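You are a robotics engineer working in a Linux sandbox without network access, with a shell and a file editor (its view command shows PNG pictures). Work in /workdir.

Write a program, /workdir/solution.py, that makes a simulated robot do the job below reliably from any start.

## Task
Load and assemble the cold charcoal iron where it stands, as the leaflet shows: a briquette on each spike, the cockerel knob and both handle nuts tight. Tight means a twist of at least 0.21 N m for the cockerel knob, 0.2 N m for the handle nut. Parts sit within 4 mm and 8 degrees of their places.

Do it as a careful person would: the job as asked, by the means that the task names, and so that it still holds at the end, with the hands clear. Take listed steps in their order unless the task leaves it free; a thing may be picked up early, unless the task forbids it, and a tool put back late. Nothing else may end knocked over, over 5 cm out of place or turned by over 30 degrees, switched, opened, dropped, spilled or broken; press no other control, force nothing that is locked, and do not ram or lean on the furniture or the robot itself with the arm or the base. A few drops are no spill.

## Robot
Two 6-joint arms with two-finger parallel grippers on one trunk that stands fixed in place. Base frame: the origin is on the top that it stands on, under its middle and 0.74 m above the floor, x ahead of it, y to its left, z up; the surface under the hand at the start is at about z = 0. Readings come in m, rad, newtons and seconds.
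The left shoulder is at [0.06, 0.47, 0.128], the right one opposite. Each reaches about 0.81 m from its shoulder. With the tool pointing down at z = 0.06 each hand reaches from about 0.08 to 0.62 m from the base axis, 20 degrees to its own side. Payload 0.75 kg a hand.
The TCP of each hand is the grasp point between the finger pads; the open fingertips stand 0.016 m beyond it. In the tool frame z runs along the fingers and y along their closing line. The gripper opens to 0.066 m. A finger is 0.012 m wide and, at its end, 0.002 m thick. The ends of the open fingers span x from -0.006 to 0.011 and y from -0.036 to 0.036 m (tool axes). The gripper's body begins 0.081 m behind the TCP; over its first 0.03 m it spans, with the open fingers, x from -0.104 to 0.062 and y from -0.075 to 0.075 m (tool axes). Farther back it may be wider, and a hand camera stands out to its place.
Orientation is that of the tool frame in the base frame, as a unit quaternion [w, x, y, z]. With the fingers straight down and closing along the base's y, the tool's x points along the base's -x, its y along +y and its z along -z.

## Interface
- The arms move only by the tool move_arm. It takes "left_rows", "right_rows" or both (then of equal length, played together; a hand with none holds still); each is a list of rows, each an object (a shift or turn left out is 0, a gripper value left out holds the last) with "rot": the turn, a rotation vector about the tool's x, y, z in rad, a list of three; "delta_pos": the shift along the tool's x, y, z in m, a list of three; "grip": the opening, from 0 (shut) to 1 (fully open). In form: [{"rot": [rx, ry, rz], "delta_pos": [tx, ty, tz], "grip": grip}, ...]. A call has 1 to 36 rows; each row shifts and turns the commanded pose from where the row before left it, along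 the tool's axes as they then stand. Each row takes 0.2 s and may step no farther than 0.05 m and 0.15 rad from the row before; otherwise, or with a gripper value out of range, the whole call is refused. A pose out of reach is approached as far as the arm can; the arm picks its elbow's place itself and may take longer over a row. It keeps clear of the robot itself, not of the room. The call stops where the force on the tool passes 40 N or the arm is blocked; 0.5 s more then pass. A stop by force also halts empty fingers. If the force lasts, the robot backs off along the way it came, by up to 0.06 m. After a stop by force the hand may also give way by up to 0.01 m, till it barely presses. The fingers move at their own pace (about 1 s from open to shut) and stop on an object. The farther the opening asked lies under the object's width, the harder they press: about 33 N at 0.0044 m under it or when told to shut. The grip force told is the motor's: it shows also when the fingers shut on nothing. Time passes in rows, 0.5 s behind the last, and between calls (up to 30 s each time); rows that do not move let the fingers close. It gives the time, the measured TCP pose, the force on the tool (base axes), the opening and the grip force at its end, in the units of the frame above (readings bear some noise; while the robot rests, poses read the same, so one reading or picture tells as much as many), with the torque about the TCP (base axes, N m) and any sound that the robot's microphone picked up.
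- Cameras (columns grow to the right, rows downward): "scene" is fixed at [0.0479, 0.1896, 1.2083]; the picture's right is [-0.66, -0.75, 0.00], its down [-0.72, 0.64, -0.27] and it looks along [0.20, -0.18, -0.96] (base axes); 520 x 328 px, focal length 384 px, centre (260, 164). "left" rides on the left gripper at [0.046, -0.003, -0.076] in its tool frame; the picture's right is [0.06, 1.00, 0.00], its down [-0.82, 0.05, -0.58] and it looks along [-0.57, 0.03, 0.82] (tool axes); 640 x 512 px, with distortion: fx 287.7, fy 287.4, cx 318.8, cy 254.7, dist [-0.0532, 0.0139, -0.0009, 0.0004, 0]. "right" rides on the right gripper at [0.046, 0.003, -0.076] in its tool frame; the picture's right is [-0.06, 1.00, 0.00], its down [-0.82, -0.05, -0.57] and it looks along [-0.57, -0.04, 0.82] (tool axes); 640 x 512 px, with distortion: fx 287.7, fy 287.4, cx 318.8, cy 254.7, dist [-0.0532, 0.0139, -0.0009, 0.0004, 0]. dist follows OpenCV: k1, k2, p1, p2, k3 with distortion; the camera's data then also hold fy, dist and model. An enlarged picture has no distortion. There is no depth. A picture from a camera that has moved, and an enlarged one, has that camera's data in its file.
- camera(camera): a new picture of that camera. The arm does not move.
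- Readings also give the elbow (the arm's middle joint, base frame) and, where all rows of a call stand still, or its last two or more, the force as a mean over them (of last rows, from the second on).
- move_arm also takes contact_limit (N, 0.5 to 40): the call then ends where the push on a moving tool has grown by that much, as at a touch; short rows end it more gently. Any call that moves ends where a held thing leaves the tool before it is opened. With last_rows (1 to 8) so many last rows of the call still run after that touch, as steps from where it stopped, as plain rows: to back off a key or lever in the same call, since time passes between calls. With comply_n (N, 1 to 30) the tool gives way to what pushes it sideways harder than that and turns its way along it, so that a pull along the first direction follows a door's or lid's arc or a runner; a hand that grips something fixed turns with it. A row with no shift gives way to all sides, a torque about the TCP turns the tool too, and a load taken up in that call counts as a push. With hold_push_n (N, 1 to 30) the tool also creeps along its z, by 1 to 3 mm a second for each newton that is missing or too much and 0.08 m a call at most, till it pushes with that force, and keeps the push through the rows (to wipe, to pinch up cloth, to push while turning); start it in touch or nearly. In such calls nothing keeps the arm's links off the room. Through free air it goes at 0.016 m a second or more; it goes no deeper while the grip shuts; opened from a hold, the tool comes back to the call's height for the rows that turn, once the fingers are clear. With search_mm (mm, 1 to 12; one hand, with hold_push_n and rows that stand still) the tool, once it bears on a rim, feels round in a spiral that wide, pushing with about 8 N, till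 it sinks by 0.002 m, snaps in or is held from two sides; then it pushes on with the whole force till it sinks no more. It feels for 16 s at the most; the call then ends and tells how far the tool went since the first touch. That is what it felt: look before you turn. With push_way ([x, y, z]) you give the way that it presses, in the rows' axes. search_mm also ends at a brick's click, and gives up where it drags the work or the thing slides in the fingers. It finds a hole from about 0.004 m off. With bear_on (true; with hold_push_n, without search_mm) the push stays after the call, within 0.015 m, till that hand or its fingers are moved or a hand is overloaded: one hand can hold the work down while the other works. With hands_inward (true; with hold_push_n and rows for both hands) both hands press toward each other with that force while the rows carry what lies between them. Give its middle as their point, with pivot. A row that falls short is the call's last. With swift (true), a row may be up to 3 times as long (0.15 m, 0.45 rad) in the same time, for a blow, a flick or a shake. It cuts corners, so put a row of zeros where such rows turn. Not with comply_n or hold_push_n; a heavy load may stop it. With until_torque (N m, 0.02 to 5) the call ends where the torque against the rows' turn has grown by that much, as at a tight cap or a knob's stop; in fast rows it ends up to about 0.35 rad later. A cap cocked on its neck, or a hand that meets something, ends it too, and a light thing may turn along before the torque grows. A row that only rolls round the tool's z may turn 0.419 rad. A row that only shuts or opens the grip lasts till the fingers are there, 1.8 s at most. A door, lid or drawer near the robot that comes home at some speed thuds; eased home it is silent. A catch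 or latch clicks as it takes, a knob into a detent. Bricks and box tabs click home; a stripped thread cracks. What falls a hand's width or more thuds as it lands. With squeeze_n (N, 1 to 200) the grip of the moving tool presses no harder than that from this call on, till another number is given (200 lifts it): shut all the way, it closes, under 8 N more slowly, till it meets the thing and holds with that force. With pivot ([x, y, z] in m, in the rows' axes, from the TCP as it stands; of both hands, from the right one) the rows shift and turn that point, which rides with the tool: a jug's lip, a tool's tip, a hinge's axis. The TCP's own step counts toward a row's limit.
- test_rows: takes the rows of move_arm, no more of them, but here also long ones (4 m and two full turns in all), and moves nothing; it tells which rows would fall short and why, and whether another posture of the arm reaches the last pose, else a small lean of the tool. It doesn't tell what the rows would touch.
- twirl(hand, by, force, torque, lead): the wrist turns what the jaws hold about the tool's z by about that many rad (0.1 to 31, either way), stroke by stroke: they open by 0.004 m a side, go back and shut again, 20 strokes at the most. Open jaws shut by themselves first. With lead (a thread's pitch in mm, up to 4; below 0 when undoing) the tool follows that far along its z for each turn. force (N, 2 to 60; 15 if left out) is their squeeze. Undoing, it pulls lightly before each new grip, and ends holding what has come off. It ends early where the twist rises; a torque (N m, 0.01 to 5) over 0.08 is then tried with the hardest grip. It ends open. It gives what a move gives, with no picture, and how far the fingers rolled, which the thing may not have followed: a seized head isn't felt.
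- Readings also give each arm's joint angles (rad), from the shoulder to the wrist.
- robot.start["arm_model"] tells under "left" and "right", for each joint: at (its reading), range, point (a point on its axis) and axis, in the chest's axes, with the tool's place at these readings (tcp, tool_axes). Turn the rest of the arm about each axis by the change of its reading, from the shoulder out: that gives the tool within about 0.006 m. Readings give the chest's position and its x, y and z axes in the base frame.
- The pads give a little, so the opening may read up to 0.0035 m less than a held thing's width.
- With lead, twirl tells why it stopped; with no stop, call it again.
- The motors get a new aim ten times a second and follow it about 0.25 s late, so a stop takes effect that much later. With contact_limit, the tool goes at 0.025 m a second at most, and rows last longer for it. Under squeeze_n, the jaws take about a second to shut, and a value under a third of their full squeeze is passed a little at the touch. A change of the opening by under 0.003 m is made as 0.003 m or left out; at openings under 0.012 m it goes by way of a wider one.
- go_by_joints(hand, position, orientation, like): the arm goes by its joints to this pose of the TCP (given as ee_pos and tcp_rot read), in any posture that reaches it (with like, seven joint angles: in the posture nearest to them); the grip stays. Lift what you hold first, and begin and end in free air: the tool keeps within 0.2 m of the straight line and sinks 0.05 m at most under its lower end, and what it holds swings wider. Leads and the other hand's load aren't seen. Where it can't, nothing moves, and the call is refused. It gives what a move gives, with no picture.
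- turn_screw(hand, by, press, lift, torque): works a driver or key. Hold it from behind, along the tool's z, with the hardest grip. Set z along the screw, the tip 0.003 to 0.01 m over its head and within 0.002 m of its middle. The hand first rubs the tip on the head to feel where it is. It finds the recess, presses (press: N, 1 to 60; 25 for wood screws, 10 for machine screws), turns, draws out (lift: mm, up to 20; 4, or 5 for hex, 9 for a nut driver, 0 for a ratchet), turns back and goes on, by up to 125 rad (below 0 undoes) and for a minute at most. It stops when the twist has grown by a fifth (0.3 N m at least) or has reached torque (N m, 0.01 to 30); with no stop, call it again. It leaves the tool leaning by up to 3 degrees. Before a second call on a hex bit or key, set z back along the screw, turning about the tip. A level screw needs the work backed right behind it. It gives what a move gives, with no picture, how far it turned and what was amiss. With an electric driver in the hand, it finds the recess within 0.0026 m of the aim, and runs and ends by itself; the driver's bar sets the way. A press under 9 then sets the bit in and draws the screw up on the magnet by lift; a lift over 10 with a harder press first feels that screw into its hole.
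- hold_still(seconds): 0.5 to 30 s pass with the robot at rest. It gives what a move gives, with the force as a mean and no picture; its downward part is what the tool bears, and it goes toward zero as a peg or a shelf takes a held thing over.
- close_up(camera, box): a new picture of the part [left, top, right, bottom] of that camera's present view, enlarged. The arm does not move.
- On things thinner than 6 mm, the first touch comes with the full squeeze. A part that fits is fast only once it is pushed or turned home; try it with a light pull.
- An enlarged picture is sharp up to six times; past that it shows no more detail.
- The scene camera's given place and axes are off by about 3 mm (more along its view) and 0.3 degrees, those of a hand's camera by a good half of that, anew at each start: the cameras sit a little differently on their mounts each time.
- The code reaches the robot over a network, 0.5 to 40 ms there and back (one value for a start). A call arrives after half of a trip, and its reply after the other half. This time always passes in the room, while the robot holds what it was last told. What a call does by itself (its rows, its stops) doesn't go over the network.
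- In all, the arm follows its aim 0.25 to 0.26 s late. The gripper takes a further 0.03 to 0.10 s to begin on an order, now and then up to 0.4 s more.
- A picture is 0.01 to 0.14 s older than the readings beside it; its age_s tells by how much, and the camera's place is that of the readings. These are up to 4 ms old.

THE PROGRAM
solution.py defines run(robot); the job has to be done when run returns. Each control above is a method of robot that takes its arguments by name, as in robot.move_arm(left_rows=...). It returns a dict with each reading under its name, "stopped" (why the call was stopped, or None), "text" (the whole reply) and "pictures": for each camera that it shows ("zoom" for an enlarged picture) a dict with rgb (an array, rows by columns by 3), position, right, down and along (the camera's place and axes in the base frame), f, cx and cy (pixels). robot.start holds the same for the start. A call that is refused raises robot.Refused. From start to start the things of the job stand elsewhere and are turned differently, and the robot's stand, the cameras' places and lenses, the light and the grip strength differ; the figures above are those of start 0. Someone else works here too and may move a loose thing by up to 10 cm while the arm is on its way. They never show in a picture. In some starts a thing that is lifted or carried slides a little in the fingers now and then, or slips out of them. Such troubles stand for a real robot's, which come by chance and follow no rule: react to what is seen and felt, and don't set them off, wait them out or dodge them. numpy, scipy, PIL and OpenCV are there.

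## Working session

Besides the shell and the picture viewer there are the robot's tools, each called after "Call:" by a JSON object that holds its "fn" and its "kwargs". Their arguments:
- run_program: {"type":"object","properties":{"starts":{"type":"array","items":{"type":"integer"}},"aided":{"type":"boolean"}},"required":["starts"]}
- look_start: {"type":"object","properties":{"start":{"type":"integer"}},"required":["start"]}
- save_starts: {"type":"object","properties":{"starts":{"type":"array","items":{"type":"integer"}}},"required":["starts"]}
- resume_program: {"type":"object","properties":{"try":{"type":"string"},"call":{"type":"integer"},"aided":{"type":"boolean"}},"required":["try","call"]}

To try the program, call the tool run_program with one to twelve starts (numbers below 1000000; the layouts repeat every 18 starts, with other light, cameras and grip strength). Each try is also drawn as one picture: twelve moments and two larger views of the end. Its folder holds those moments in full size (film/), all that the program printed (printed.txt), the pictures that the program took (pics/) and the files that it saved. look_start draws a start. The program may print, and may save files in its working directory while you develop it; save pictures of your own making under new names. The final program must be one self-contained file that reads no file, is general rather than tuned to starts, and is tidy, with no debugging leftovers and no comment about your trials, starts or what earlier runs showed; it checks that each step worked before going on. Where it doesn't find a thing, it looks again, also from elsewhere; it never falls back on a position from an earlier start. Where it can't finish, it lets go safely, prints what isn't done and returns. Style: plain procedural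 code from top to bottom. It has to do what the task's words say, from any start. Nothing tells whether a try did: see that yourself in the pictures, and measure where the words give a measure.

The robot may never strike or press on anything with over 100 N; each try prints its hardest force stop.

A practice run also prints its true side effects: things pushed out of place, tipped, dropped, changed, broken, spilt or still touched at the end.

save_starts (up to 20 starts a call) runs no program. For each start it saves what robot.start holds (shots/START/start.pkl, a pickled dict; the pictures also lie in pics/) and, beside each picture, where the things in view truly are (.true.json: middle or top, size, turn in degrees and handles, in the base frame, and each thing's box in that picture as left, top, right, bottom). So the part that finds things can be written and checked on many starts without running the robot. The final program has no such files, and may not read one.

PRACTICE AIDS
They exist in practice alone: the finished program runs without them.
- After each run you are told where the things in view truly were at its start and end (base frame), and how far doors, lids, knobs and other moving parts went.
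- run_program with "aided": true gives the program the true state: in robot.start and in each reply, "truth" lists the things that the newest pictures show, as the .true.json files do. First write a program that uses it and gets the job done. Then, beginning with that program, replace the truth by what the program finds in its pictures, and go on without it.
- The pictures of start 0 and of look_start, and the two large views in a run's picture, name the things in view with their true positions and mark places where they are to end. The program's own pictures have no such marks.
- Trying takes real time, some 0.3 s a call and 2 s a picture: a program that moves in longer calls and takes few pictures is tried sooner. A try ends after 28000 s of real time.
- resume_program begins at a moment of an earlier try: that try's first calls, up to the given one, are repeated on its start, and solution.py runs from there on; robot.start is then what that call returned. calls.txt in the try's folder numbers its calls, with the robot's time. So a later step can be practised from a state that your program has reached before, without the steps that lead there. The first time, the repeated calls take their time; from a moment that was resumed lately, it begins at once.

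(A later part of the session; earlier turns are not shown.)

View /workdir/tmp/scenes0.png

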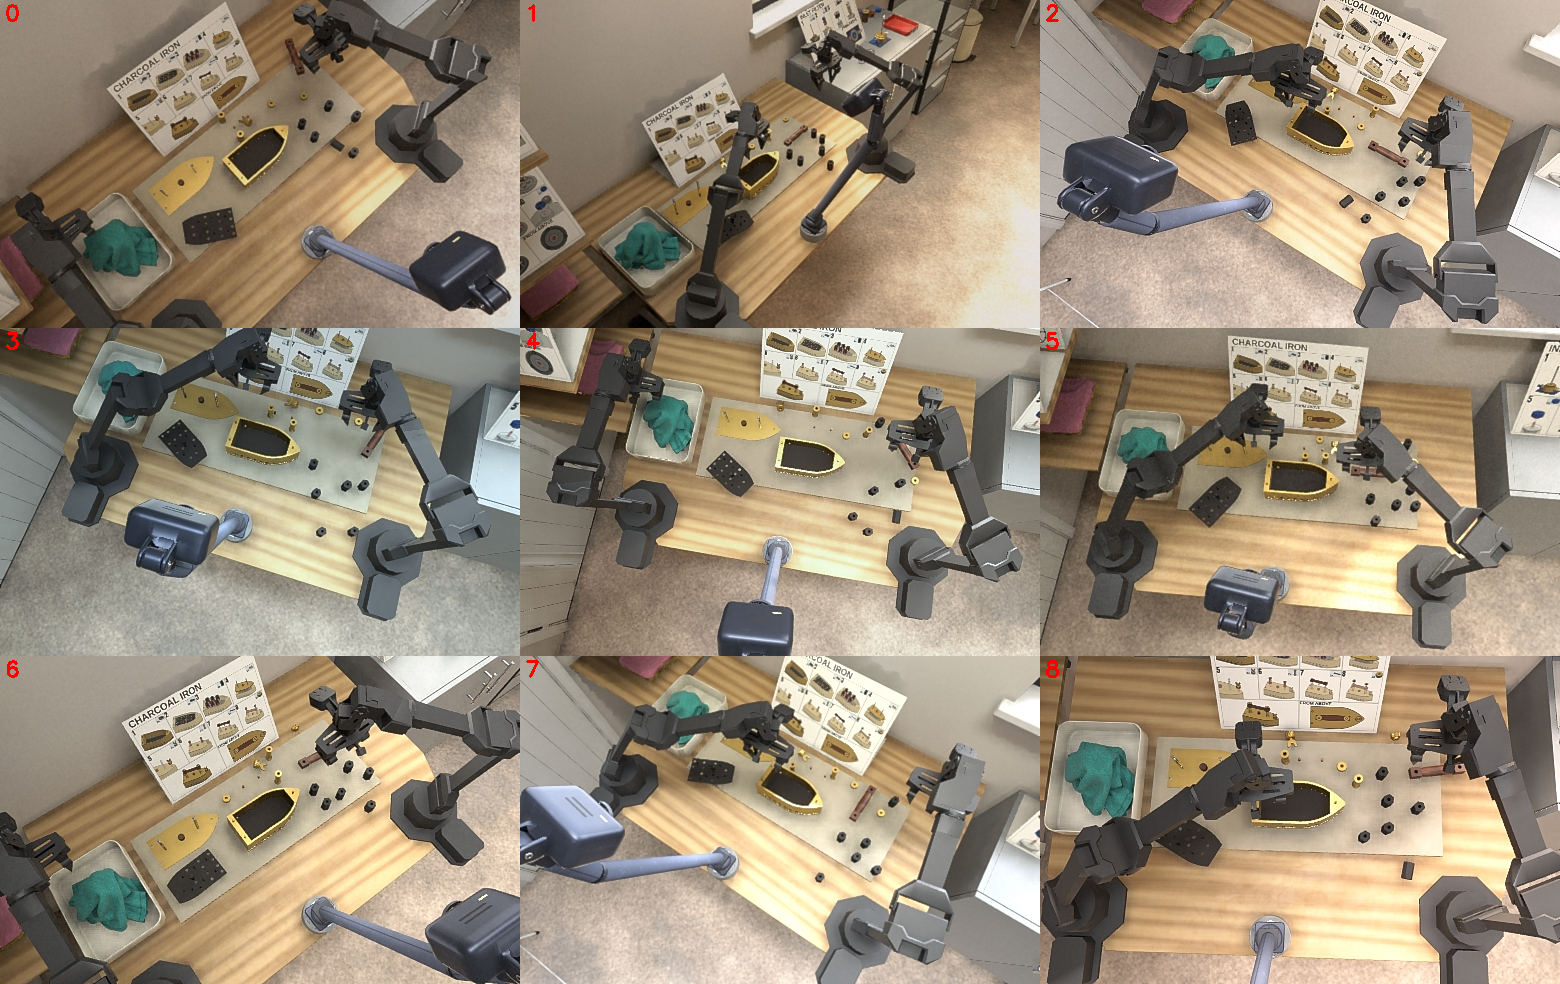

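View /workdir/tmp/scenes1.png

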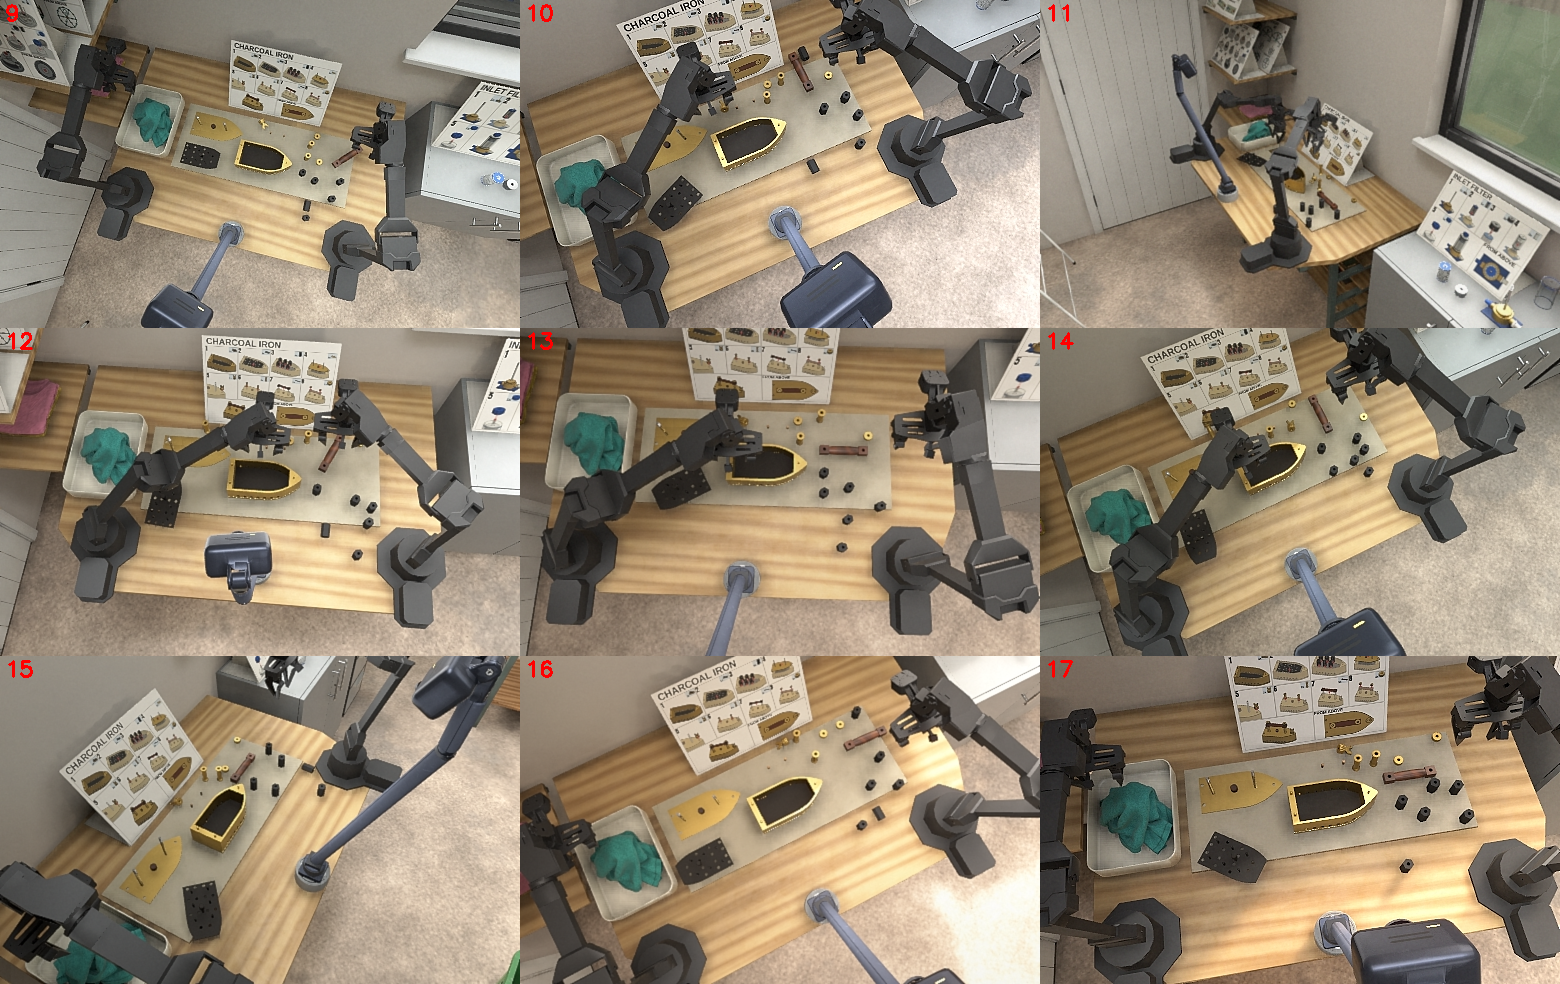

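```bash
cd /workdir; python3 -c "
import json
import collections
T=collections.defaultdict(list)
for i in range(18):
    seen={}
    for c in ['scene','left','right']:
        for t in json.load(open(f'shots/{i}/pics/000_{c}.true.json'))['things']:
            seen[(t['name'],tuple(t['centre']))]=t
    for (n,c),t in seen.items():
        T[n].append((i,t))
for n,l in T.items():
    print('==',n, l[0][1].get('size'))
    if n in ('teal t-shirt',): continue
    if n=='charcoal briquette':
        for i in range(18):
            print(i,' '.join('(%.3f %.3f %.3f t%d)'%(*t['centre'],t['tilt']) for j,t in l if j==i))
        continue
    for i,t in l:
        print(i,t['centre'],t.get('yaw'),t.get('tilt'),t.get('foot_top_z'),{k:v for k,v in t.items() if k not in ('name','centre','yaw','tilt','foot_top_z','box','size')} or '')
"
```

```text
== fire grate [0.159, 0.094, 0.05]
0 [0.255, 0.219, 0.033] 61.0 0 [0.008, 0.058] 
1 [0.24, 0.187, 0.033] -107.0 0 [0.008, 0.058] 
2 [0.22, 0.224, 0.032] 45.0 6 [-0.001, 0.066] 
3 [0.206, 0.246, 0.033] -121.0 0 [0.008, 0.058] 
4 [0.231, 0.204, 0.033] -124.0 0 [0.008, 0.058] 
5 [0.249, 0.206, 0.033] -36.0 0 [0.008, 0.058] 
6 [0.295, 0.226, 0.033] 93.0 0 [0.008, 0.058] 
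7 [0.248, 0.236, 0.033] -64.0 0 [0.008, 0.058] 
8 [0.231, 0.22, 0.033] -119.0 0 [0.008, 0.058] 
9 [0.28, 0.213, 0.033] -90.0 0 [0.008, 0.058] 
10 [0.187, 0.289, 0.033] 116.0 0 [0.008, 0.058] 
11 [0.244, 0.233, 0.033] -67.0 0 [0.008, 0.058] 
12 [0.188, 0.304, 0.029] -6.0 4 [-0.001, 0.059] 
13 [0.256, 0.196, 0.033] 119.0 0 [0.008, 0.058] 
14 [0.216, 0.259, 0.029] 176.0 4 [-0.001, 0.059] 
15 [0.226, 0.237, 0.033] 131.0 0 [0.008, 0.058] 
16 [0.274, 0.258, 0.033] 91.0 0 [0.008, 0.058] 
17 [0.226, 0.219, 0.033] -124.0 0 [0.008, 0.058] 
== charcoal briquette [0.025, 0.028, 0.042]
0 (0.250 -0.225 0.029 t0) (0.211 -0.377 0.029 t0) (0.128 -0.284 0.021 t0) (0.310 -0.225 0.029 t0) (0.298 -0.336 0.029 t0) (0.182 -0.267 0.012 t90)
1 (0.250 -0.225 0.029 t0) (0.146 -0.295 0.021 t0) (0.220 -0.331 0.029 t0) (0.310 -0.225 0.029 t0) (0.314 -0.394 0.029 t0) (0.263 -0.390 0.029 t0)
2 (0.165 -0.240 0.012 t90) (0.314 -0.366 0.029 t0) (0.146 -0.320 0.021 t0) (0.346 -0.416 0.029 t0) (0.256 -0.400 0.029 t0) (0.232 -0.327 0.029 t0)
3 (0.169 -0.208 0.029 t0) (0.240 -0.344 0.029 t0) (0.089 -0.349 0.021 t0) (0.260 -0.175 0.029 t0) (0.222 -0.293 0.029 t0) (0.059 -0.255 0.021 t0)
4 (0.158 -0.231 0.021 t0) (0.184 -0.381 0.012 t90) (0.256 -0.288 0.029 t0) (0.503 -0.280 0.029 t0) (0.298 -0.375 0.029 t0) (0.116 -0.288 0.021 t0)
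5 (0.278 -0.417 0.029 t0) (0.333 -0.403 0.029 t0) (0.277 -0.358 0.029 t0) (0.490 -0.390 0.029 t0) (0.290 -0.277 0.029 t0) (0.219 -0.295 0.029 t0)
6 (0.250 -0.225 0.029 t0) (0.250 -0.283 0.029 t0) (0.309 -0.365 0.029 t0) (0.310 -0.225 0.029 t0) (0.253 -0.401 0.029 t0) (0.166 -0.333 0.021 t0)
7 (0.245 -0.422 0.029 t0) (0.306 -0.352 0.029 t0) (0.130 -0.284 0.021 t0) (0.489 -0.364 0.029 t0) (0.281 -0.276 0.029 t0) (0.247 -0.349 0.029 t0)
8 (0.250 -0.225 0.029 t0) (0.345 -0.284 0.029 t0) (0.274 -0.284 0.029 t0) (0.418 -0.270 0.029 t0) (0.171 -0.338 0.012 t90) (0.329 -0.361 0.029 t0)
9 (0.182 -0.274 0.012 t90) (0.310 -0.385 0.029 t0) (0.232 -0.364 0.029 t0) (0.310 -0.225 0.029 t0) (0.289 -0.281 0.029 t0) (0.132 -0.278 0.021 t0)
10 (0.127 -0.152 0.012 t90) (0.132 -0.318 0.021 t0) (0.291 -0.341 0.029 t0) (0.496 -0.286 0.012 t90) (0.220 -0.352 0.029 t0) (0.283 -0.260 0.029 t0)
11 (0.143 -0.229 0.021 t0) (0.250 -0.283 0.029 t0) (0.272 -0.323 0.029 t0) (0.356 -0.410 0.029 t0) (0.340 -0.305 0.029 t0) (0.215 -0.395 0.029 t0)
12 (0.133 -0.208 0.012 t90) (0.213 -0.348 0.029 t0) (0.233 -0.296 0.029 t0) (0.260 -0.175 0.029 t0) (0.061 -0.305 0.021 t0) (0.161 -0.336 0.029 t0)
13 (0.250 -0.225 0.029 t0) (0.095 -0.279 0.021 t0) (0.175 -0.295 0.021 t0) (0.310 -0.225 0.029 t0) (0.268 -0.298 0.029 t0) (0.215 -0.388 0.029 t0)
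14 (0.223 -0.226 0.029 t0) (0.226 -0.304 0.029 t0) (0.172 -0.330 0.021 t0) (0.310 -0.225 0.029 t0) (0.291 -0.348 0.029 t0) (0.245 -0.352 0.029 t0)
15 (0.231 -0.233 0.029 t0) (0.094 -0.312 0.021 t0) (0.178 -0.398 0.012 t90) (0.310 -0.225 0.029 t0) (0.341 -0.405 0.029 t0) (0.272 -0.369 0.029 t0)
16 (0.156 -0.225 0.021 t0) (0.165 -0.293 0.012 t90) (0.215 -0.387 0.029 t0) (0.487 -0.390 0.029 t0) (0.253 -0.310 0.029 t0) (0.321 -0.381 0.029 t0)
17 (0.133 -0.211 0.021 t0) (0.235 -0.397 0.029 t0) (0.260 -0.288 0.029 t0) (0.303 -0.239 0.029 t0) (0.321 -0.395 0.029 t0) (0.337 -0.336 0.029 t0)
== iron lid [0.227, 0.108, 0.095]
0 [0.422, 0.177, 0.056] -90.0 0 [0.008, 0.103] 
1 [0.432, 0.211, 0.056] -90.0 0 [0.008, 0.103] 
2 [0.422, 0.177, 0.056] -90.0 0 [0.008, 0.103] 
3 [0.372, 0.227, 0.056] -90.0 0 [0.008, 0.103] 
4 [0.422, 0.177, 0.056] -90.0 0 [0.008, 0.103] 
5 [0.422, 0.177, 0.056] -90.0 0 [0.008, 0.103] 
6 [0.422, 0.177, 0.056] -90.0 0 [0.008, 0.103] 
7 [0.422, 0.177, 0.056] -90.0 0 [0.008, 0.103] 
8 [0.422, 0.177, 0.056] -90.0 0 [0.008, 0.103] 
9 [0.422, 0.177, 0.056] -90.0 0 [0.008, 0.103] 
10 [0.372, 0.227, 0.056] -90.0 0 [0.008, 0.103] 
11 [0.422, 0.177, 0.056] -90.0 0 [0.008, 0.103] 
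12 [0.372, 0.227, 0.056] -90.0 0 [0.008, 0.103] 
13 [0.422, 0.177, 0.056] -90.0 0 [0.008, 0.103] 
14 [0.422, 0.177, 0.056] -90.0 0 [0.008, 0.103] 
15 [0.422, 0.177, 0.056] -90.0 0 [0.008, 0.103] 
16 [0.422, 0.177, 0.056] -90.0 0 [0.008, 0.103] 
17 [0.422, 0.177, 0.056] -90.0 0 [0.008, 0.103] 
== handle post [0.022, 0.022, 0.055]
0 [0.5, -0.042, 0.036] -136.0 0 [0.008, 0.063] 
0 [0.409, -0.045, 0.036] -70.0 0 [0.008, 0.063] 
1 [0.495, -0.11, 0.036] -65.0 0 [0.008, 0.063] 
1 [0.449, -0.247, 0.036] -105.0 0 [0.008, 0.063] 
2 [0.407, -0.028, 0.036] -32.0 0 [0.008, 0.063] 
2 [0.496, -0.171, 0.036] 29.0 0 [0.008, 0.063] 
3 [0.367, -0.076, 0.036] 155.0 0 [0.008, 0.063] 
3 [0.395, 0.007, 0.036] -25.0 0 [0.008, 0.063] 
4 [0.504, -0.05, 0.036] -42.0 0 [0.008, 0.063] 
4 [0.458, -0.24, 0.036] 13.0 0 [0.008, 0.063] 
5 [0.413, -0.127, 0.036] 57.0 0 [0.008, 0.063] 
5 [0.407, -0.062, 0.036] -37.0 0 [0.008, 0.063] 
6 [0.408, -0.157, 0.036] -171.0 0 [0.008, 0.063] 
6 [0.495, -0.185, 0.036] 2.0 0 [0.008, 0.063] 
7 [0.407, -0.006, 0.036] 90.0 0 [0.008, 0.063] 
7 [0.47, -0.14, 0.036] -163.0 0 [0.008, 0.063] 
8 [0.452, -0.018, 0.036] -27.0 0 [0.008, 0.063] 
8 [0.393, -0.206, 0.036] 173.0 0 [0.008, 0.063] 
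9 [0.38, -0.23, 0.036] 80.0 0 [0.008, 0.063] 
9 [0.436, -0.234, 0.036] 81.0 0 [0.008, 0.063] 
10 [0.43, -0.173, 0.036] 66.0 0 [0.008, 0.063] 
10 [0.388, -0.106, 0.036] -45.0 0 [0.008, 0.063] 
11 [0.492, -0.065, 0.036] -38.0 0 [0.008, 0.063] 
11 [0.411, -0.178, 0.036] -168.0 0 [0.008, 0.063] 
12 [0.455, 0.201, 0.036] 154.0 0 [0.008, 0.063] 
12 [0.441, -0.138, 0.036] 119.0 0 [0.008, 0.063] 
13 [0.485, -0.214, 0.036] -51.0 0 [0.008, 0.063] 
13 [0.411, -0.153, 0.036] 123.0 0 [0.008, 0.063] 
14 [0.531, 0.087, 0.027] 125.0 45 [-0.003, 0.057] 
14 [0.435, -0.094, 0.036] -56.0 0 [0.008, 0.063] 
15 [0.481, -0.181, 0.036] -64.0 0 [0.008, 0.063] 
15 [0.436, -0.206, 0.036] -104.0 0 [0.008, 0.063] 
16 [0.412, -0.198, 0.036] -74.0 0 [0.008, 0.063] 
16 [0.5, -0.178, 0.036] 85.0 0 [0.008, 0.063] 
17 [0.436, -0.147, 0.036] -137.0 0 [0.008, 0.063] 
17 [0.441, -0.198, 0.036] -59.0 0 [0.008, 0.063] 
== wooden handle [0.144, 0.028, 0.02]
0 [0.515, -0.385, 0.017] -25.0 6 [0.0, 0.034] 
1 [0.372, -0.341, 0.018] 92.0 0 [0.008, 0.028] 
2 [0.385, -0.285, 0.018] -90.0 0 [0.008, 0.028] 
3 [0.412, -0.35, 0.018] -18.0 0 [0.008, 0.028] 
4 [0.421, -0.382, 0.018] 38.0 0 [0.008, 0.028] 
5 [0.385, -0.285, 0.018] -90.0 0 [0.008, 0.028] 
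6 [0.402, -0.32, 0.018] -96.0 0 [0.008, 0.028] 
7 [0.433, -0.278, 0.018] 179.0 0 [0.008, 0.028] 
8 [0.435, -0.416, 0.018] -81.0 4 [0.005, 0.03] 
9 [0.427, -0.399, 0.018] 136.0 0 [0.008, 0.028] 
10 [0.436, -0.248, 0.018] 1.0 4 [0.005, 0.03] 
11 [0.385, -0.285, 0.018] -90.0 0 [0.008, 0.028] 
12 [0.399, -0.221, 0.018] -25.0 0 [0.008, 0.028] 
13 [0.385, -0.285, 0.018] -90.0 0 [0.008, 0.028] 
14 [0.43, -0.281, 0.018] -1.0 0 [0.008, 0.028] 
15 [0.385, -0.285, 0.018] -90.0 0 [0.008, 0.028] 
16 [0.399, -0.377, 0.018] 87.0 0 [0.008, 0.028] 
17 [0.385, -0.285, 0.018] -90.0 0 [0.008, 0.028] 
== cockerel knob [0.028, 0.026, 0.044]
0 [0.447, -0.095, 0.018] 104.0 110 [-0.002, 0.038] 
1 [0.488, -0.008, 0.018] -114.0 110 [-0.002, 0.038] 
2 [0.495, -0.004, 0.018] -90.0 110 [-0.002, 0.038] 
3 [0.452, -0.048, 0.018] 170.0 108 [-0.003, 0.04] 
4 [0.514, 0.08, 0.015] 98.0 125 [-0.009, 0.039] 
5 [0.463, -0.157, 0.018] -88.0 110 [-0.002, 0.038] 
6 [0.484, -0.142, 0.018] -46.0 110 [-0.002, 0.038] 
7 [0.484, -0.008, 0.018] -10.0 110 [-0.002, 0.038] 
8 [0.508, -0.031, 0.013] -75.0 90 [-0.002, 0.028] 
9 [0.487, -0.015, 0.018] -39.0 110 [-0.002, 0.038] 
10 [0.428, 0.031, 0.018] 77.0 110 [-0.002, 0.038] 
11 [0.418, -0.107, 0.018] -69.0 110 [-0.002, 0.038] 
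12 [0.423, 0.085, 0.018] 91.0 110 [-0.002, 0.038] 
13 [0.472, 0.03, 0.018] 148.0 110 [-0.002, 0.038] 
14 [0.438, -0.17, 0.018] 73.0 110 [-0.002, 0.038] 
15 [0.512, -0.045, 0.015] 86.0 125 [-0.009, 0.039] 
16 [0.507, -0.129, 0.018] 176.0 108 [-0.004, 0.04] 
17 [0.493, -0.128, 0.018] -7.0 110 [-0.002, 0.038] 
== handle nut [0.026, 0.026, 0.016]
0 [0.435, -0.202, 0.016] -15.0 0 [0.008, 0.024] 
0 [0.382, -0.303, 0.016] -136.0 0 [0.008, 0.024] 
1 [0.467, -0.159, 0.016] -93.0 0 [0.008, 0.024] 
1 [0.475, -0.389, 0.016] 77.0 0 [0.008, 0.024] 
2 [0.429, -0.157, 0.016] -53.0 0 [0.008, 0.024] 
2 [0.439, -0.383, 0.016] -60.0 0 [0.008, 0.024] 
3 [0.454, -0.146, 0.016] -132.0 0 [0.008, 0.024] 
3 [0.454, -0.281, 0.016] 105.0 0 [0.008, 0.024] 
4 [0.44, -0.171, 0.016] -102.0 0 [0.008, 0.024] 
4 [0.318, -0.427, 0.016] 109.0 0 [0.008, 0.024] 
5 [0.488, -0.104, 0.016] -122.0 0 [0.008, 0.024] 
6 [0.45, 0.013, 0.016] -20.0 0 [0.008, 0.024] 
6 [0.532, -0.324, 0.013] 90.0 90 [-0.003, 0.029] 
7 [0.478, -0.22, 0.016] -73.0 0 [0.008, 0.024] 
7 [0.433, -0.347, 0.016] 79.0 0 [0.008, 0.024] 
8 [0.437, -0.167, 0.016] -162.0 0 [0.008, 0.024] 
8 [0.527, -0.31, 0.013] -83.0 90 [-0.003, 0.029] 
9 [0.485, -0.255, 0.016] -157.0 0 [0.008, 0.024] 
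9 [0.375, -0.286, 0.016] 159.0 0 [0.008, 0.024] 
10 [0.437, -0.128, 0.016] -84.0 0 [0.008, 0.024] 
10 [0.387, -0.327, 0.016] -142.0 0 [0.008, 0.024] 
11 [0.503, -0.121, 0.016] 87.0 0 [0.008, 0.024] 
11 [0.494, -0.35, 0.016] 133.0 0 [0.008, 0.024] 
12 [0.431, -0.081, 0.016] -59.0 0 [0.008, 0.024] 
12 [0.442, -0.312, 0.016] 43.0 0 [0.008, 0.024] 
13 [0.475, -0.146, 0.016] -102.0 0 [0.008, 0.024] 
13 [0.433, -0.36, 0.016] 79.0 0 [0.008, 0.024] 
14 [0.506, -0.208, 0.016] -22.0 0 [0.008, 0.024] 
14 [0.354, -0.41, 0.016] 152.0 0 [0.008, 0.024] 
15 [0.439, -0.25, 0.016] 52.0 0 [0.008, 0.024] 
15 [0.475, -0.403, 0.016] -141.0 0 [0.008, 0.024] 
16 [0.474, -0.264, 0.016] -71.0 0 [0.008, 0.024] 
16 [0.477, -0.327, 0.016] 158.0 0 [0.008, 0.024] 
17 [0.433, -0.266, 0.016] 118.0 0 [0.008, 0.024] 
17 [0.489, -0.392, 0.016] 80.0 0 [0.008, 0.024] 
== teal t-shirt None
== washing tray [0.218, 0.29, 0.06]
0 [0.38, 0.462, 0.03] -90.0 0 [0.0, 0.06] 
4 [0.38, 0.462, 0.03] -90.0 0 [0.0, 0.06] 
6 [0.38, 0.462, 0.03] -90.0 0 [0.0, 0.06] 
9 [0.38, 0.462, 0.03] -90.0 0 [0.0, 0.06] 
15 [0.38, 0.462, 0.03] -90.0 0 [0.0, 0.06] 
16 [0.38, 0.462, 0.03] -90.0 0 [0.0, 0.06] 
17 [0.38, 0.462, 0.03] -90.0 0 [0.0, 0.06] 
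== charcoal iron body [0.227, 0.11, 0.081]
1 [0.325, -0.058, 0.049] -90.0 0 [0.008, 0.089] 
2 [0.325, -0.059, 0.049] -90.0 0 [0.008, 0.089] 
3 [0.275, -0.009, 0.049] -90.0 0 [0.008, 0.089] 
5 [0.325, -0.058, 0.049] -90.0 0 [0.008, 0.089] 
7 [0.325, -0.059, 0.049] -90.0 0 [0.008, 0.089] 
8 [0.325, -0.059, 0.049] -90.0 0 [0.008, 0.089] 
10 [0.275, -0.008, 0.049] -90.0 0 [0.008, 0.089] 
11 [0.325, -0.059, 0.049] -90.0 0 [0.008, 0.089] 
12 [0.275, -0.008, 0.049] -90.0 0 [0.008, 0.089] 
13 [0.325, -0.059, 0.049] -90.0 0 [0.008, 0.089] 
14 [0.325, -0.058, 0.049] -90.0 0 [0.008, 0.089] 
== beige work board [0.76, 0.3, 0.022]
1 [0.36, -0.05, 0.011] -90.0 0 [0.0, 0.022] 
2 [0.36, -0.05, 0.011] -90.0 0 [0.0, 0.022] 
3 [0.31, 0.0, 0.011] -90.0 0 [0.0, 0.022] 
5 [0.36, -0.05, 0.011] -90.0 0 [0.0, 0.022] 
7 [0.36, -0.05, 0.011] -90.0 0 [0.0, 0.022] 
8 [0.36, -0.05, 0.011] -90.0 0 [0.0, 0.022] 
10 [0.31, 0.0, 0.011] -90.0 0 [0.0, 0.022] 
11 [0.36, -0.05, 0.011] -90.0 0 [0.0, 0.022] 
12 [0.31, 0.0, 0.011] -90.0 0 [0.0, 0.022] 
13 [0.36, -0.05, 0.011] -90.0 0 [0.0, 0.022] 
14 [0.36, -0.05, 0.011] -90.0 0 [0.0, 0.022] 
== leaflet [0.42, 0.193, 0.265]
5 [0.626, -0.014, 0.133] -91.0 0 [0.0, 0.265] 
```

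```bash
cd /workdir; cat > solution.py <<'EOF'
import numpy as np, cv2
def run(robot):
    s = robot.start
    p = s['pictures']['scene']
    def proj(X):
        d = np.array(X)-p['position']
        return p['cx']+p['f']*d@p['right']/(d@p['along']), p['cy']+p['f']*d@p['down']/(d@p['along'])
    def z(X, r, name):
        u,v = proj(X)
        o = robot.close_up(camera='scene', box=[int(u-r*1.5),int(max(0,v-r)),int(u+r*1.5),int(v+r)])
        q = o['pictures']['zoom']
        print(name, {k:(v if k!='rgb' else v.shape) for k,v in q.items()})
        cv2.imwrite(name+'.png', q['rgb'][:,:,::-1])
        return o
    o = z([0.62,0,0.12], 48, 'leaf')
    print(o['text'])
    for i,(a,b) in enumerate([(0.09,0.17),(-0.09,0.17),(0.09,0.07),(-0.09,0.07)]):
        z([0.58+b*0.4,a,b], 24, f'leaf{i}')
    z([0.31,-0.03,0.03], 28, 'body')
    z([0.42,0.2,0.03], 28, 'lid')
    z([0.27,0.22,0.03], 28, 'grate')
    z([0.45,-0.08,0.03], 28, 'small')
EOF
```

```text
(no output)
```

Call:
{"fn": "run_program", "kwargs": {"starts": [4]}}

```text
start 4: the program ran to its end; ended at 0 s after 9 calls; force stops 0; side effects: none; picture: runs/003_start4/film.png
truly, at the start (base frame, m): fire grate middle [0.231, 0.204, 0.033], turned -124.0 degrees; charcoal briquette middle [0.158, -0.231, 0.021], turned -101.0 degrees; charcoal briquette middle [0.184, -0.381, 0.012], turned 88.0 degrees; charcoal briquette middle [0.256, -0.288, 0.029], turned 47.0 degrees; charcoal briquette middle [0.503, -0.28, 0.029], turned -99.0 degrees; charcoal briquette middle [0.298, -0.375, 0.029], turned -10.0 degrees; charcoal briquette middle [0.116, -0.288, 0.021], turned 104.0 degrees; iron lid middle [0.422, 0.177, 0.056], turned -90.0 degrees; handle post middle [0.504,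 -0.05, 0.036], turned -42.0 degrees; handle post middle [0.458, -0.24, 0.036], turned 13.0 degrees; wooden handle middle [0.421, -0.382, 0.018], turned 38.0 degrees; cockerel knob middle [0.514, 0.08, 0.015], turned 98.0 degrees; handle nut middle [0.44, -0.171, 0.016], turned -102.0 degrees; handle nut middle [0.318, -0.427, 0.016], turned 109.0 degrees; teal t-shirt middle [0.389, 0.459, 0.036], its own corners (two of the hem, then the upper outer ends) [[0.385, 0.538, 0.005], [0.393, 0.466, 0.005], [0.291, 0.41, 0.005], [0.466, 0.514, 0.005]], the middle of its top edge [0.366, 0.375, 0.009], 21% lying open; washing tray middle [0.38, 0.462, 0.03], turned -90.0 degrees
truly, at the end (base frame, m): fire grate middle [0.231, 0.204, 0.033], turned -124.0 degrees; charcoal briquette middle [0.158, -0.231, 0.021], turned -101.0 degrees; charcoal briquette middle [0.184, -0.381, 0.012], turned 88.0 degrees; charcoal briquette middle [0.256, -0.288, 0.029], turned 47.0 degrees; charcoal briquette middle [0.503, -0.28, 0.029], turned -99.0 degrees; charcoal briquette middle [0.298, -0.375, 0.029], turned -10.0 degrees; charcoal briquette middle [0.116, -0.288, 0.021], turned 104.0 degrees; iron lid middle [0.422, 0.177, 0.056], turned -90.0 degrees; handle post middle [0.504, -0.05, 0.036], turned -42.0 degrees; handle post middle [0.458, -0.24, 0.036], turned 13.0 degrees; wooden handle middle [0.421, -0.382, 0.018], turned 38.0 degrees; cockerel knob middle [0.514, 0.08, 0.015], turned 98.0 degrees; handle nut middle [0.44, -0.171, 0.016], turned -102.0 degrees; handle nut middle [0.318, -0.427, 0.016], turned 109.0 degrees; teal t-shirt middle [0.389, 0.459, 0.036], its own corners (two of the hem, then the upper outer ends) [[0.385, 0.538, 0.005], [0.393, 0.466, 0.005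], [0.291, 0.41, 0.005], [0.466, 0.514, 0.005]], the middle of its top edge [0.366, 0.375, 0.009], 21% lying open; washing tray middle [0.38, 0.462, 0.03], turned -90.0 degrees
leaf {'position': array([-0.0038, -0.0113,  1.1824]), 'right': array([ 0.1737, -0.9848,  0.    ]), 'down': array([-0.97  , -0.1711, -0.173 ]), 'along': array([ 0.1703,  0.03  , -0.9849]), 'f': 1247.0, 'cx': 155.3, 'cy': 592.2, 'age_s': 0.034, 'rgb': (328, 520, 3)}
3.61 times; it has an f, cx and cy of its own
leaf0 {'position': array([-0.0038, -0.0113,  1.1824]), 'right': array([ 0.1737, -0.9848,  0.    ]), 'down': array([-0.97  , -0.1711, -0.173 ]), 'along': array([ 0.1703,  0.03  , -0.9849]), 'f': 2493.9, 'cx': 231.1, 'cy': 1184.4, 'age_s': 0.054, 'rgb': (328, 520, 3)}
leaf1 {'position': array([-0.0038, -0.0113,  1.1824]), 'right': array([ 0.1737, -0.9848,  0.    ]), 'down': array([-0.97  , -0.1711, -0.173 ]), 'along': array([ 0.1703,  0.03  , -0.9849]), 'f': 2359.7, 'cx': -143.2, 'cy': 1113.8, 'age_s': 0.04, 'rgb': (328, 520, 3)}
leaf2 {'position': array([-0.0038, -0.0113,  1.1824]), 'right': array([ 0.1737, -0.9848,  0.    ]), 'down': array([-0.97  , -0.1711, -0.173 ]), 'along': array([ 0.1703,  0.03  , -0.9849]), 'f': 2359.7, 'cx': 253.2, 'cy': 990.8, 'age_s': 0.027, 'rgb': (328, 520, 3)}
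leaf3 {'position': array([-0.0038, -0.0113,  1.1824]), 'right': array([ 0.1737, -0.9848,  0.    ]), 'down': array([-0.97  , -0.1711, -0.173 ]), 'along': array([ 0.1703,  0.03  , -0.9849]), 'f': 2359.7, 'cx': -95.3, 'cy': 929.3, 'age_s': 0.024, 'rgb': (328, 520, 3)}
body {'position': array([-0.0038, -0.0113,  1.1824]), 'right': array([ 0.1737, -0.9848,  0.    ]), 'down': array([-0.97  , -0.1711, -0.173 ]), 'along': array([ 0.1703,  0.03  , -0.9849]), 'f': 2022.6, 'cx': 137.0, 'cy': 339.7, 'age_s': 0.034, 'rgb': (328, 520, 3)}
lid {'position': array([-0.0038, -0.0113,  1.1824]), 'right': array([ 0.1737, -0.9848,  0.    ]), 'down': array([-0.97  , -0.1711, -0.173 ]), 'along': array([ 0.1703,  0.03  , -0.9849]), 'f': 2022.6, 'cx': 488.4, 'cy': 579.9, 'age_s': 0.03, 'rgb': (328, 520, 3)}
grate {'position': array([-0.0038, -0.0113,  1.1824]), 'right': array([ 0.1737, -0.9848,  0.    ]), 'down': array([-0.97  , -0.1711, -0.173 ]), 'along': array([ 0.1703,  0.03  , -0.9849]), 'f': 2022.6, 'cx': 570.4, 'cy': 345.6, 'age_s': 0.04, 'rgb': (328, 520, 3)}
small {'position': array([-0.0038, -0.0113,  1.1824]), 'right': array([ 0.1737, -0.9848,  0.    ]), 'down': array([-0.97  , -0.1711, -0.173 ]), 'along': array([ 0.1703,  0.03  , -0.9849]), 'f': 2022.6, 'cx': 19.9, 'cy': 550.6, 'age_s': 0.037, 'rgb': (328, 520, 3)}
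```

```bash
cd /workdir; ls -R runs/003_start4 | head -50; cat runs/003_start4/calls.txt; python3 -c "
import cv2, numpy as np
d='runs/003_start4/'
import os
def r(n):
    for p in [d+n+'.png', n+'.png', d+'files/'+n+'.png']:
        if os.path.exists(p): return cv2.imread(p)
a=np.vstack([np.hstack([r('leaf0'),r('leaf1')]),np.hstack([r('leaf2'),r('leaf3')])])
cv2.imwrite('tmp/a.png',cv2.resize(a,None,fx=1.5,fy=1.5,interpolation=cv2.INTER_CUBIC))
a=np.vstack([np.hstack([r('body'),r('lid')]),np.hstack([r('grate'),r('small')])])
cv2.imwrite('tmp/b.png',cv2.resize(a,None,fx=1.5,fy=1.5,interpolation=cv2.INTER_CUBIC))
"
```

```text
runs/003_start4:
body.png
calls.txt
film
film.png
grate.png
leaf.png
leaf0.png
leaf1.png
leaf2.png
leaf3.png
lid.png
pics
printed.txt
small.png
solution.py

runs/003_start4/film:
00_0s.png
01_0s.png
02_0s.png
03_0s.png
04_0s.png
05_0s.png
06_0s.png
07_0s.png
08_0s.png
09_0s.png
10_0s.png
11_0s.png

runs/003_start4/pics:
000_left.json
000_left.png
000_right.json
000_right.png
000_scene.json
000_scene.png
001_zoom.json
001_zoom.png
002_zoom.json
002_zoom.png
003_zoom.json
003_zoom.png
004_zoom.json
004_zoom.png
005_zoom.json
005_zoom.png
006_zoom.json
006_zoom.png
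1 0.0 s close_up
2 0.1 s close_up
3 0.1 s close_up
4 0.1 s close_up
5 0.1 s close_up
6 0.1 s close_up
7 0.2 s close_up
8 0.2 s close_up
9 0.2 s close_up
```

View /workdir/tmp/a.png

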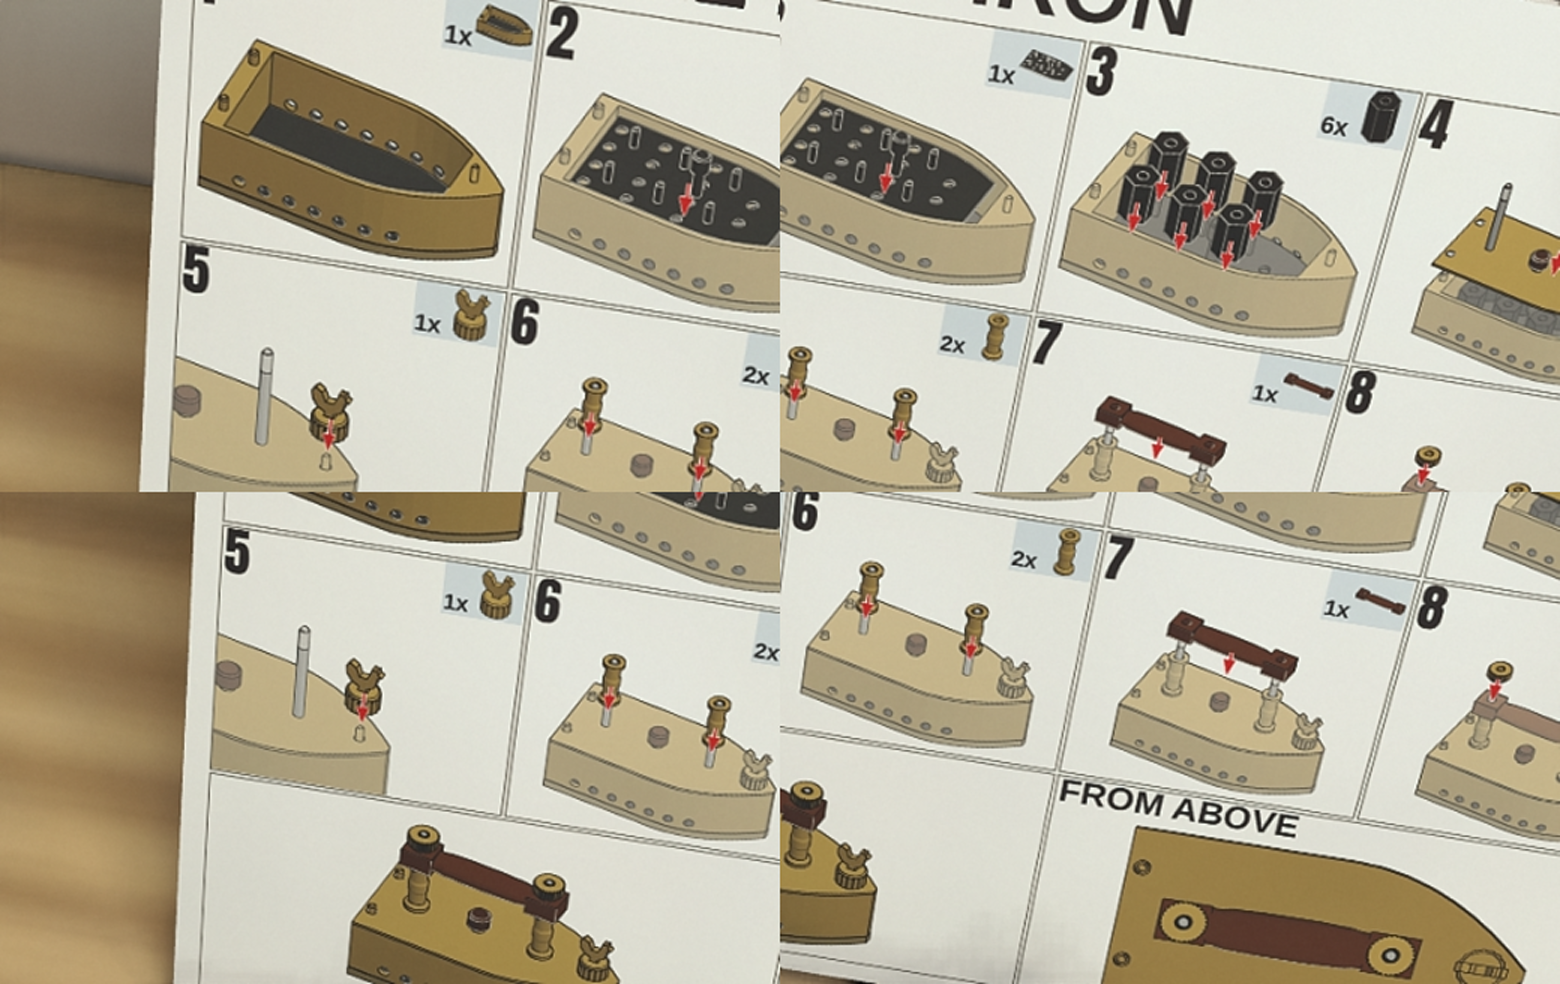

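View /workdir/tmp/b.png

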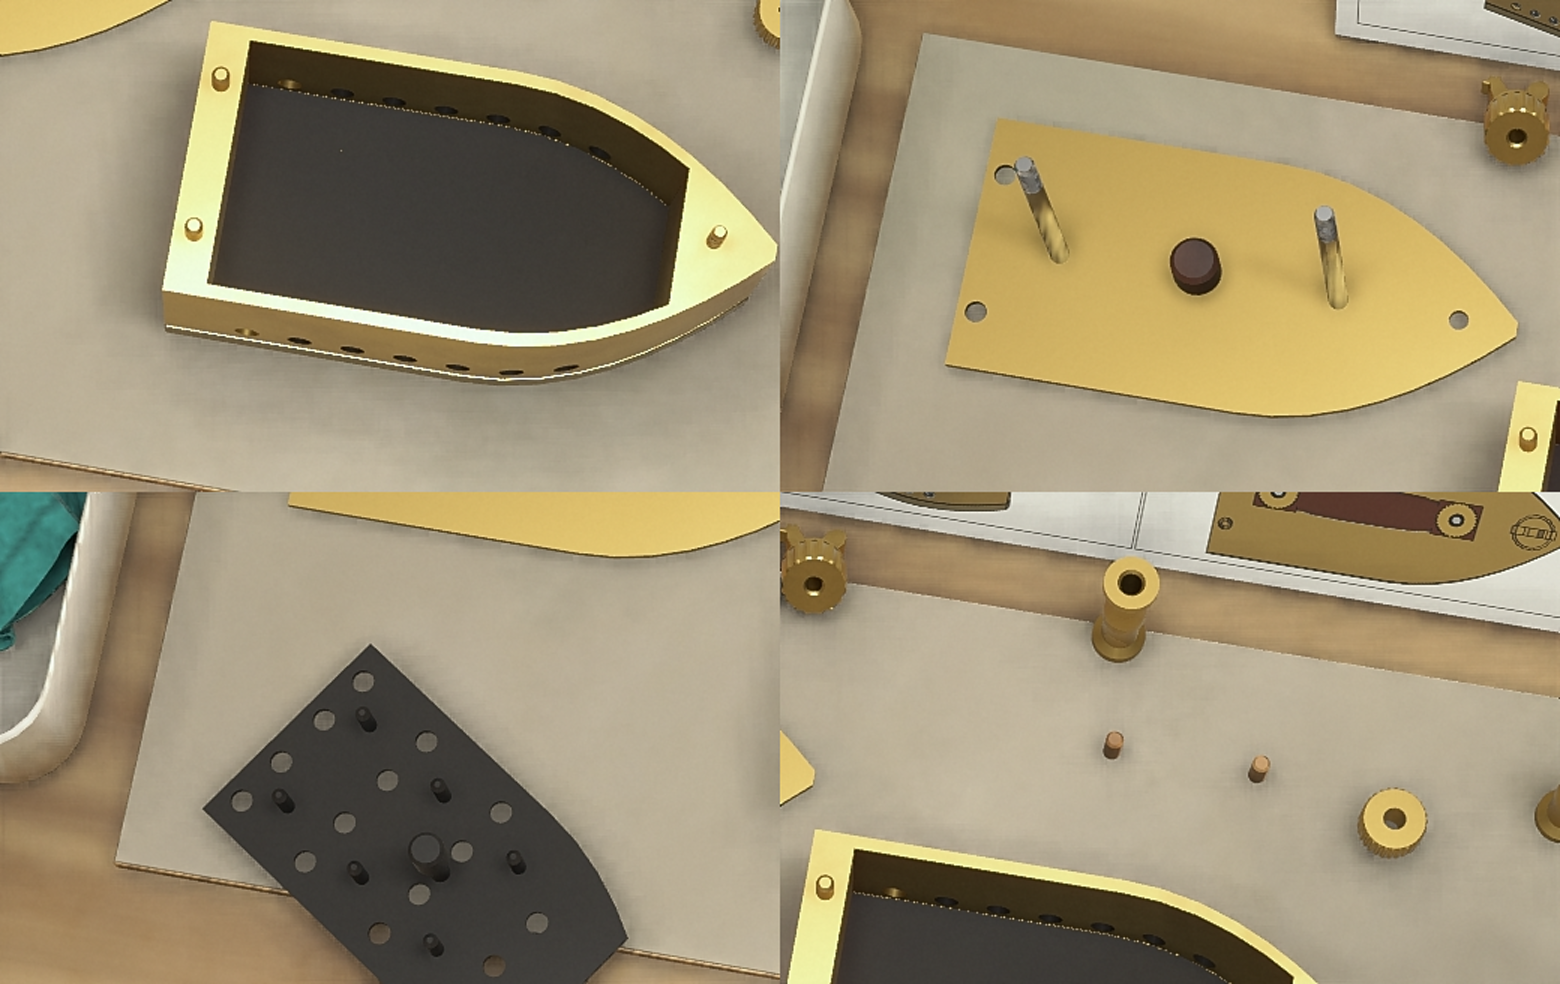

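```bash
cd /workdir; cat > solution.py <<'EOF'
import numpy as np, cv2, pickle, time
from scipy.spatial.transform import Rotation as Rot
def pose(r,h):
    q=r[h+'_tcp_rot']
    return np.array(r[h+'_ee_pos']), Rot.from_quat([q[1],q[2],q[3],q[0]])
DOWN=Rot.from_matrix(np.diag([-1.,1,-1]))
def run(robot):
    s=robot.start
    print([a for a in dir(robot) if not a.startswith('_')])
    def show(tag,r,t0):
        p,R=pose(r,'right')
        print(tag,'t',r['t'],p,np.round(np.degrees((R*DOWN.inv()).as_rotvec()),2),r['right_joint angles'],r['right_wrist_force'],r['right_wrist_torque'],r['stopped'],list(r['pictures'].keys()),round(time.time()-t0,2))
    def mv(tag,rows,**k):
        t0=time.time()
        r=robot.move_arm(right_rows=rows,**k)
        show(tag,r,t0)
        return r
    r=mv('zero',[{'delta_pos':[0,0,0]}])
    print(r['text'], r.keys())
    mv('zero',[{'delta_pos':[0,0,0]}])
    mv('zero',[{'delta_pos':[0,0,0]}])
    for ax in range(3):
        for sg in (1,-1):
            for i in range(6):
                d=[0,0,0]; d[ax]=0.001*sg
                mv('d%d %d'%(ax,sg),[{'delta_pos':d}])
    mv('y+10cm',[{'delta_pos':[0,0.02,0]}]*5)
    mv('zero',[{'delta_pos':[0,0,0]}])
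    mv('z+10cm',[{'delta_pos':[0,0,0.02]}]*5)
    mv('zero',[{'delta_pos':[0,0,0]}])
    mv('z-10cm',[{'delta_pos':[0,0,-0.02]}]*5)
    mv('y-10cm',[{'delta_pos':[0,-0.02,0]}]*5)
    t0=time.time(); r=robot.camera(camera='right'); print(r.keys(), r['text'], time.time()-t0)
    t0=time.time(); r=robot.close_up(camera='right',box=[200,100,440,292]); print(r.keys(), r['text'], time.time()-t0, {k:(v if k!='rgb' else v.shape) for k,v in r['pictures']['zoom'].items()})
    t0=time.time(); r=robot.close_up(camera='right',box=[0,0,640,512]); print(r.keys(), r['text'], time.time()-t0, {k:(v if k!='rgb' else v.shape) for k,v in r['pictures']['zoom'].items()})
    t0=time.time(); r=robot.test_rows(right_rows=[{'delta_pos':[0,0.7,0]}]); print(r, time.time()-t0)
    t0=time.time(); r=robot.hold_still(seconds=1); print(r['text'], time.time()-t0)
EOF
```

```text
(no output)
```

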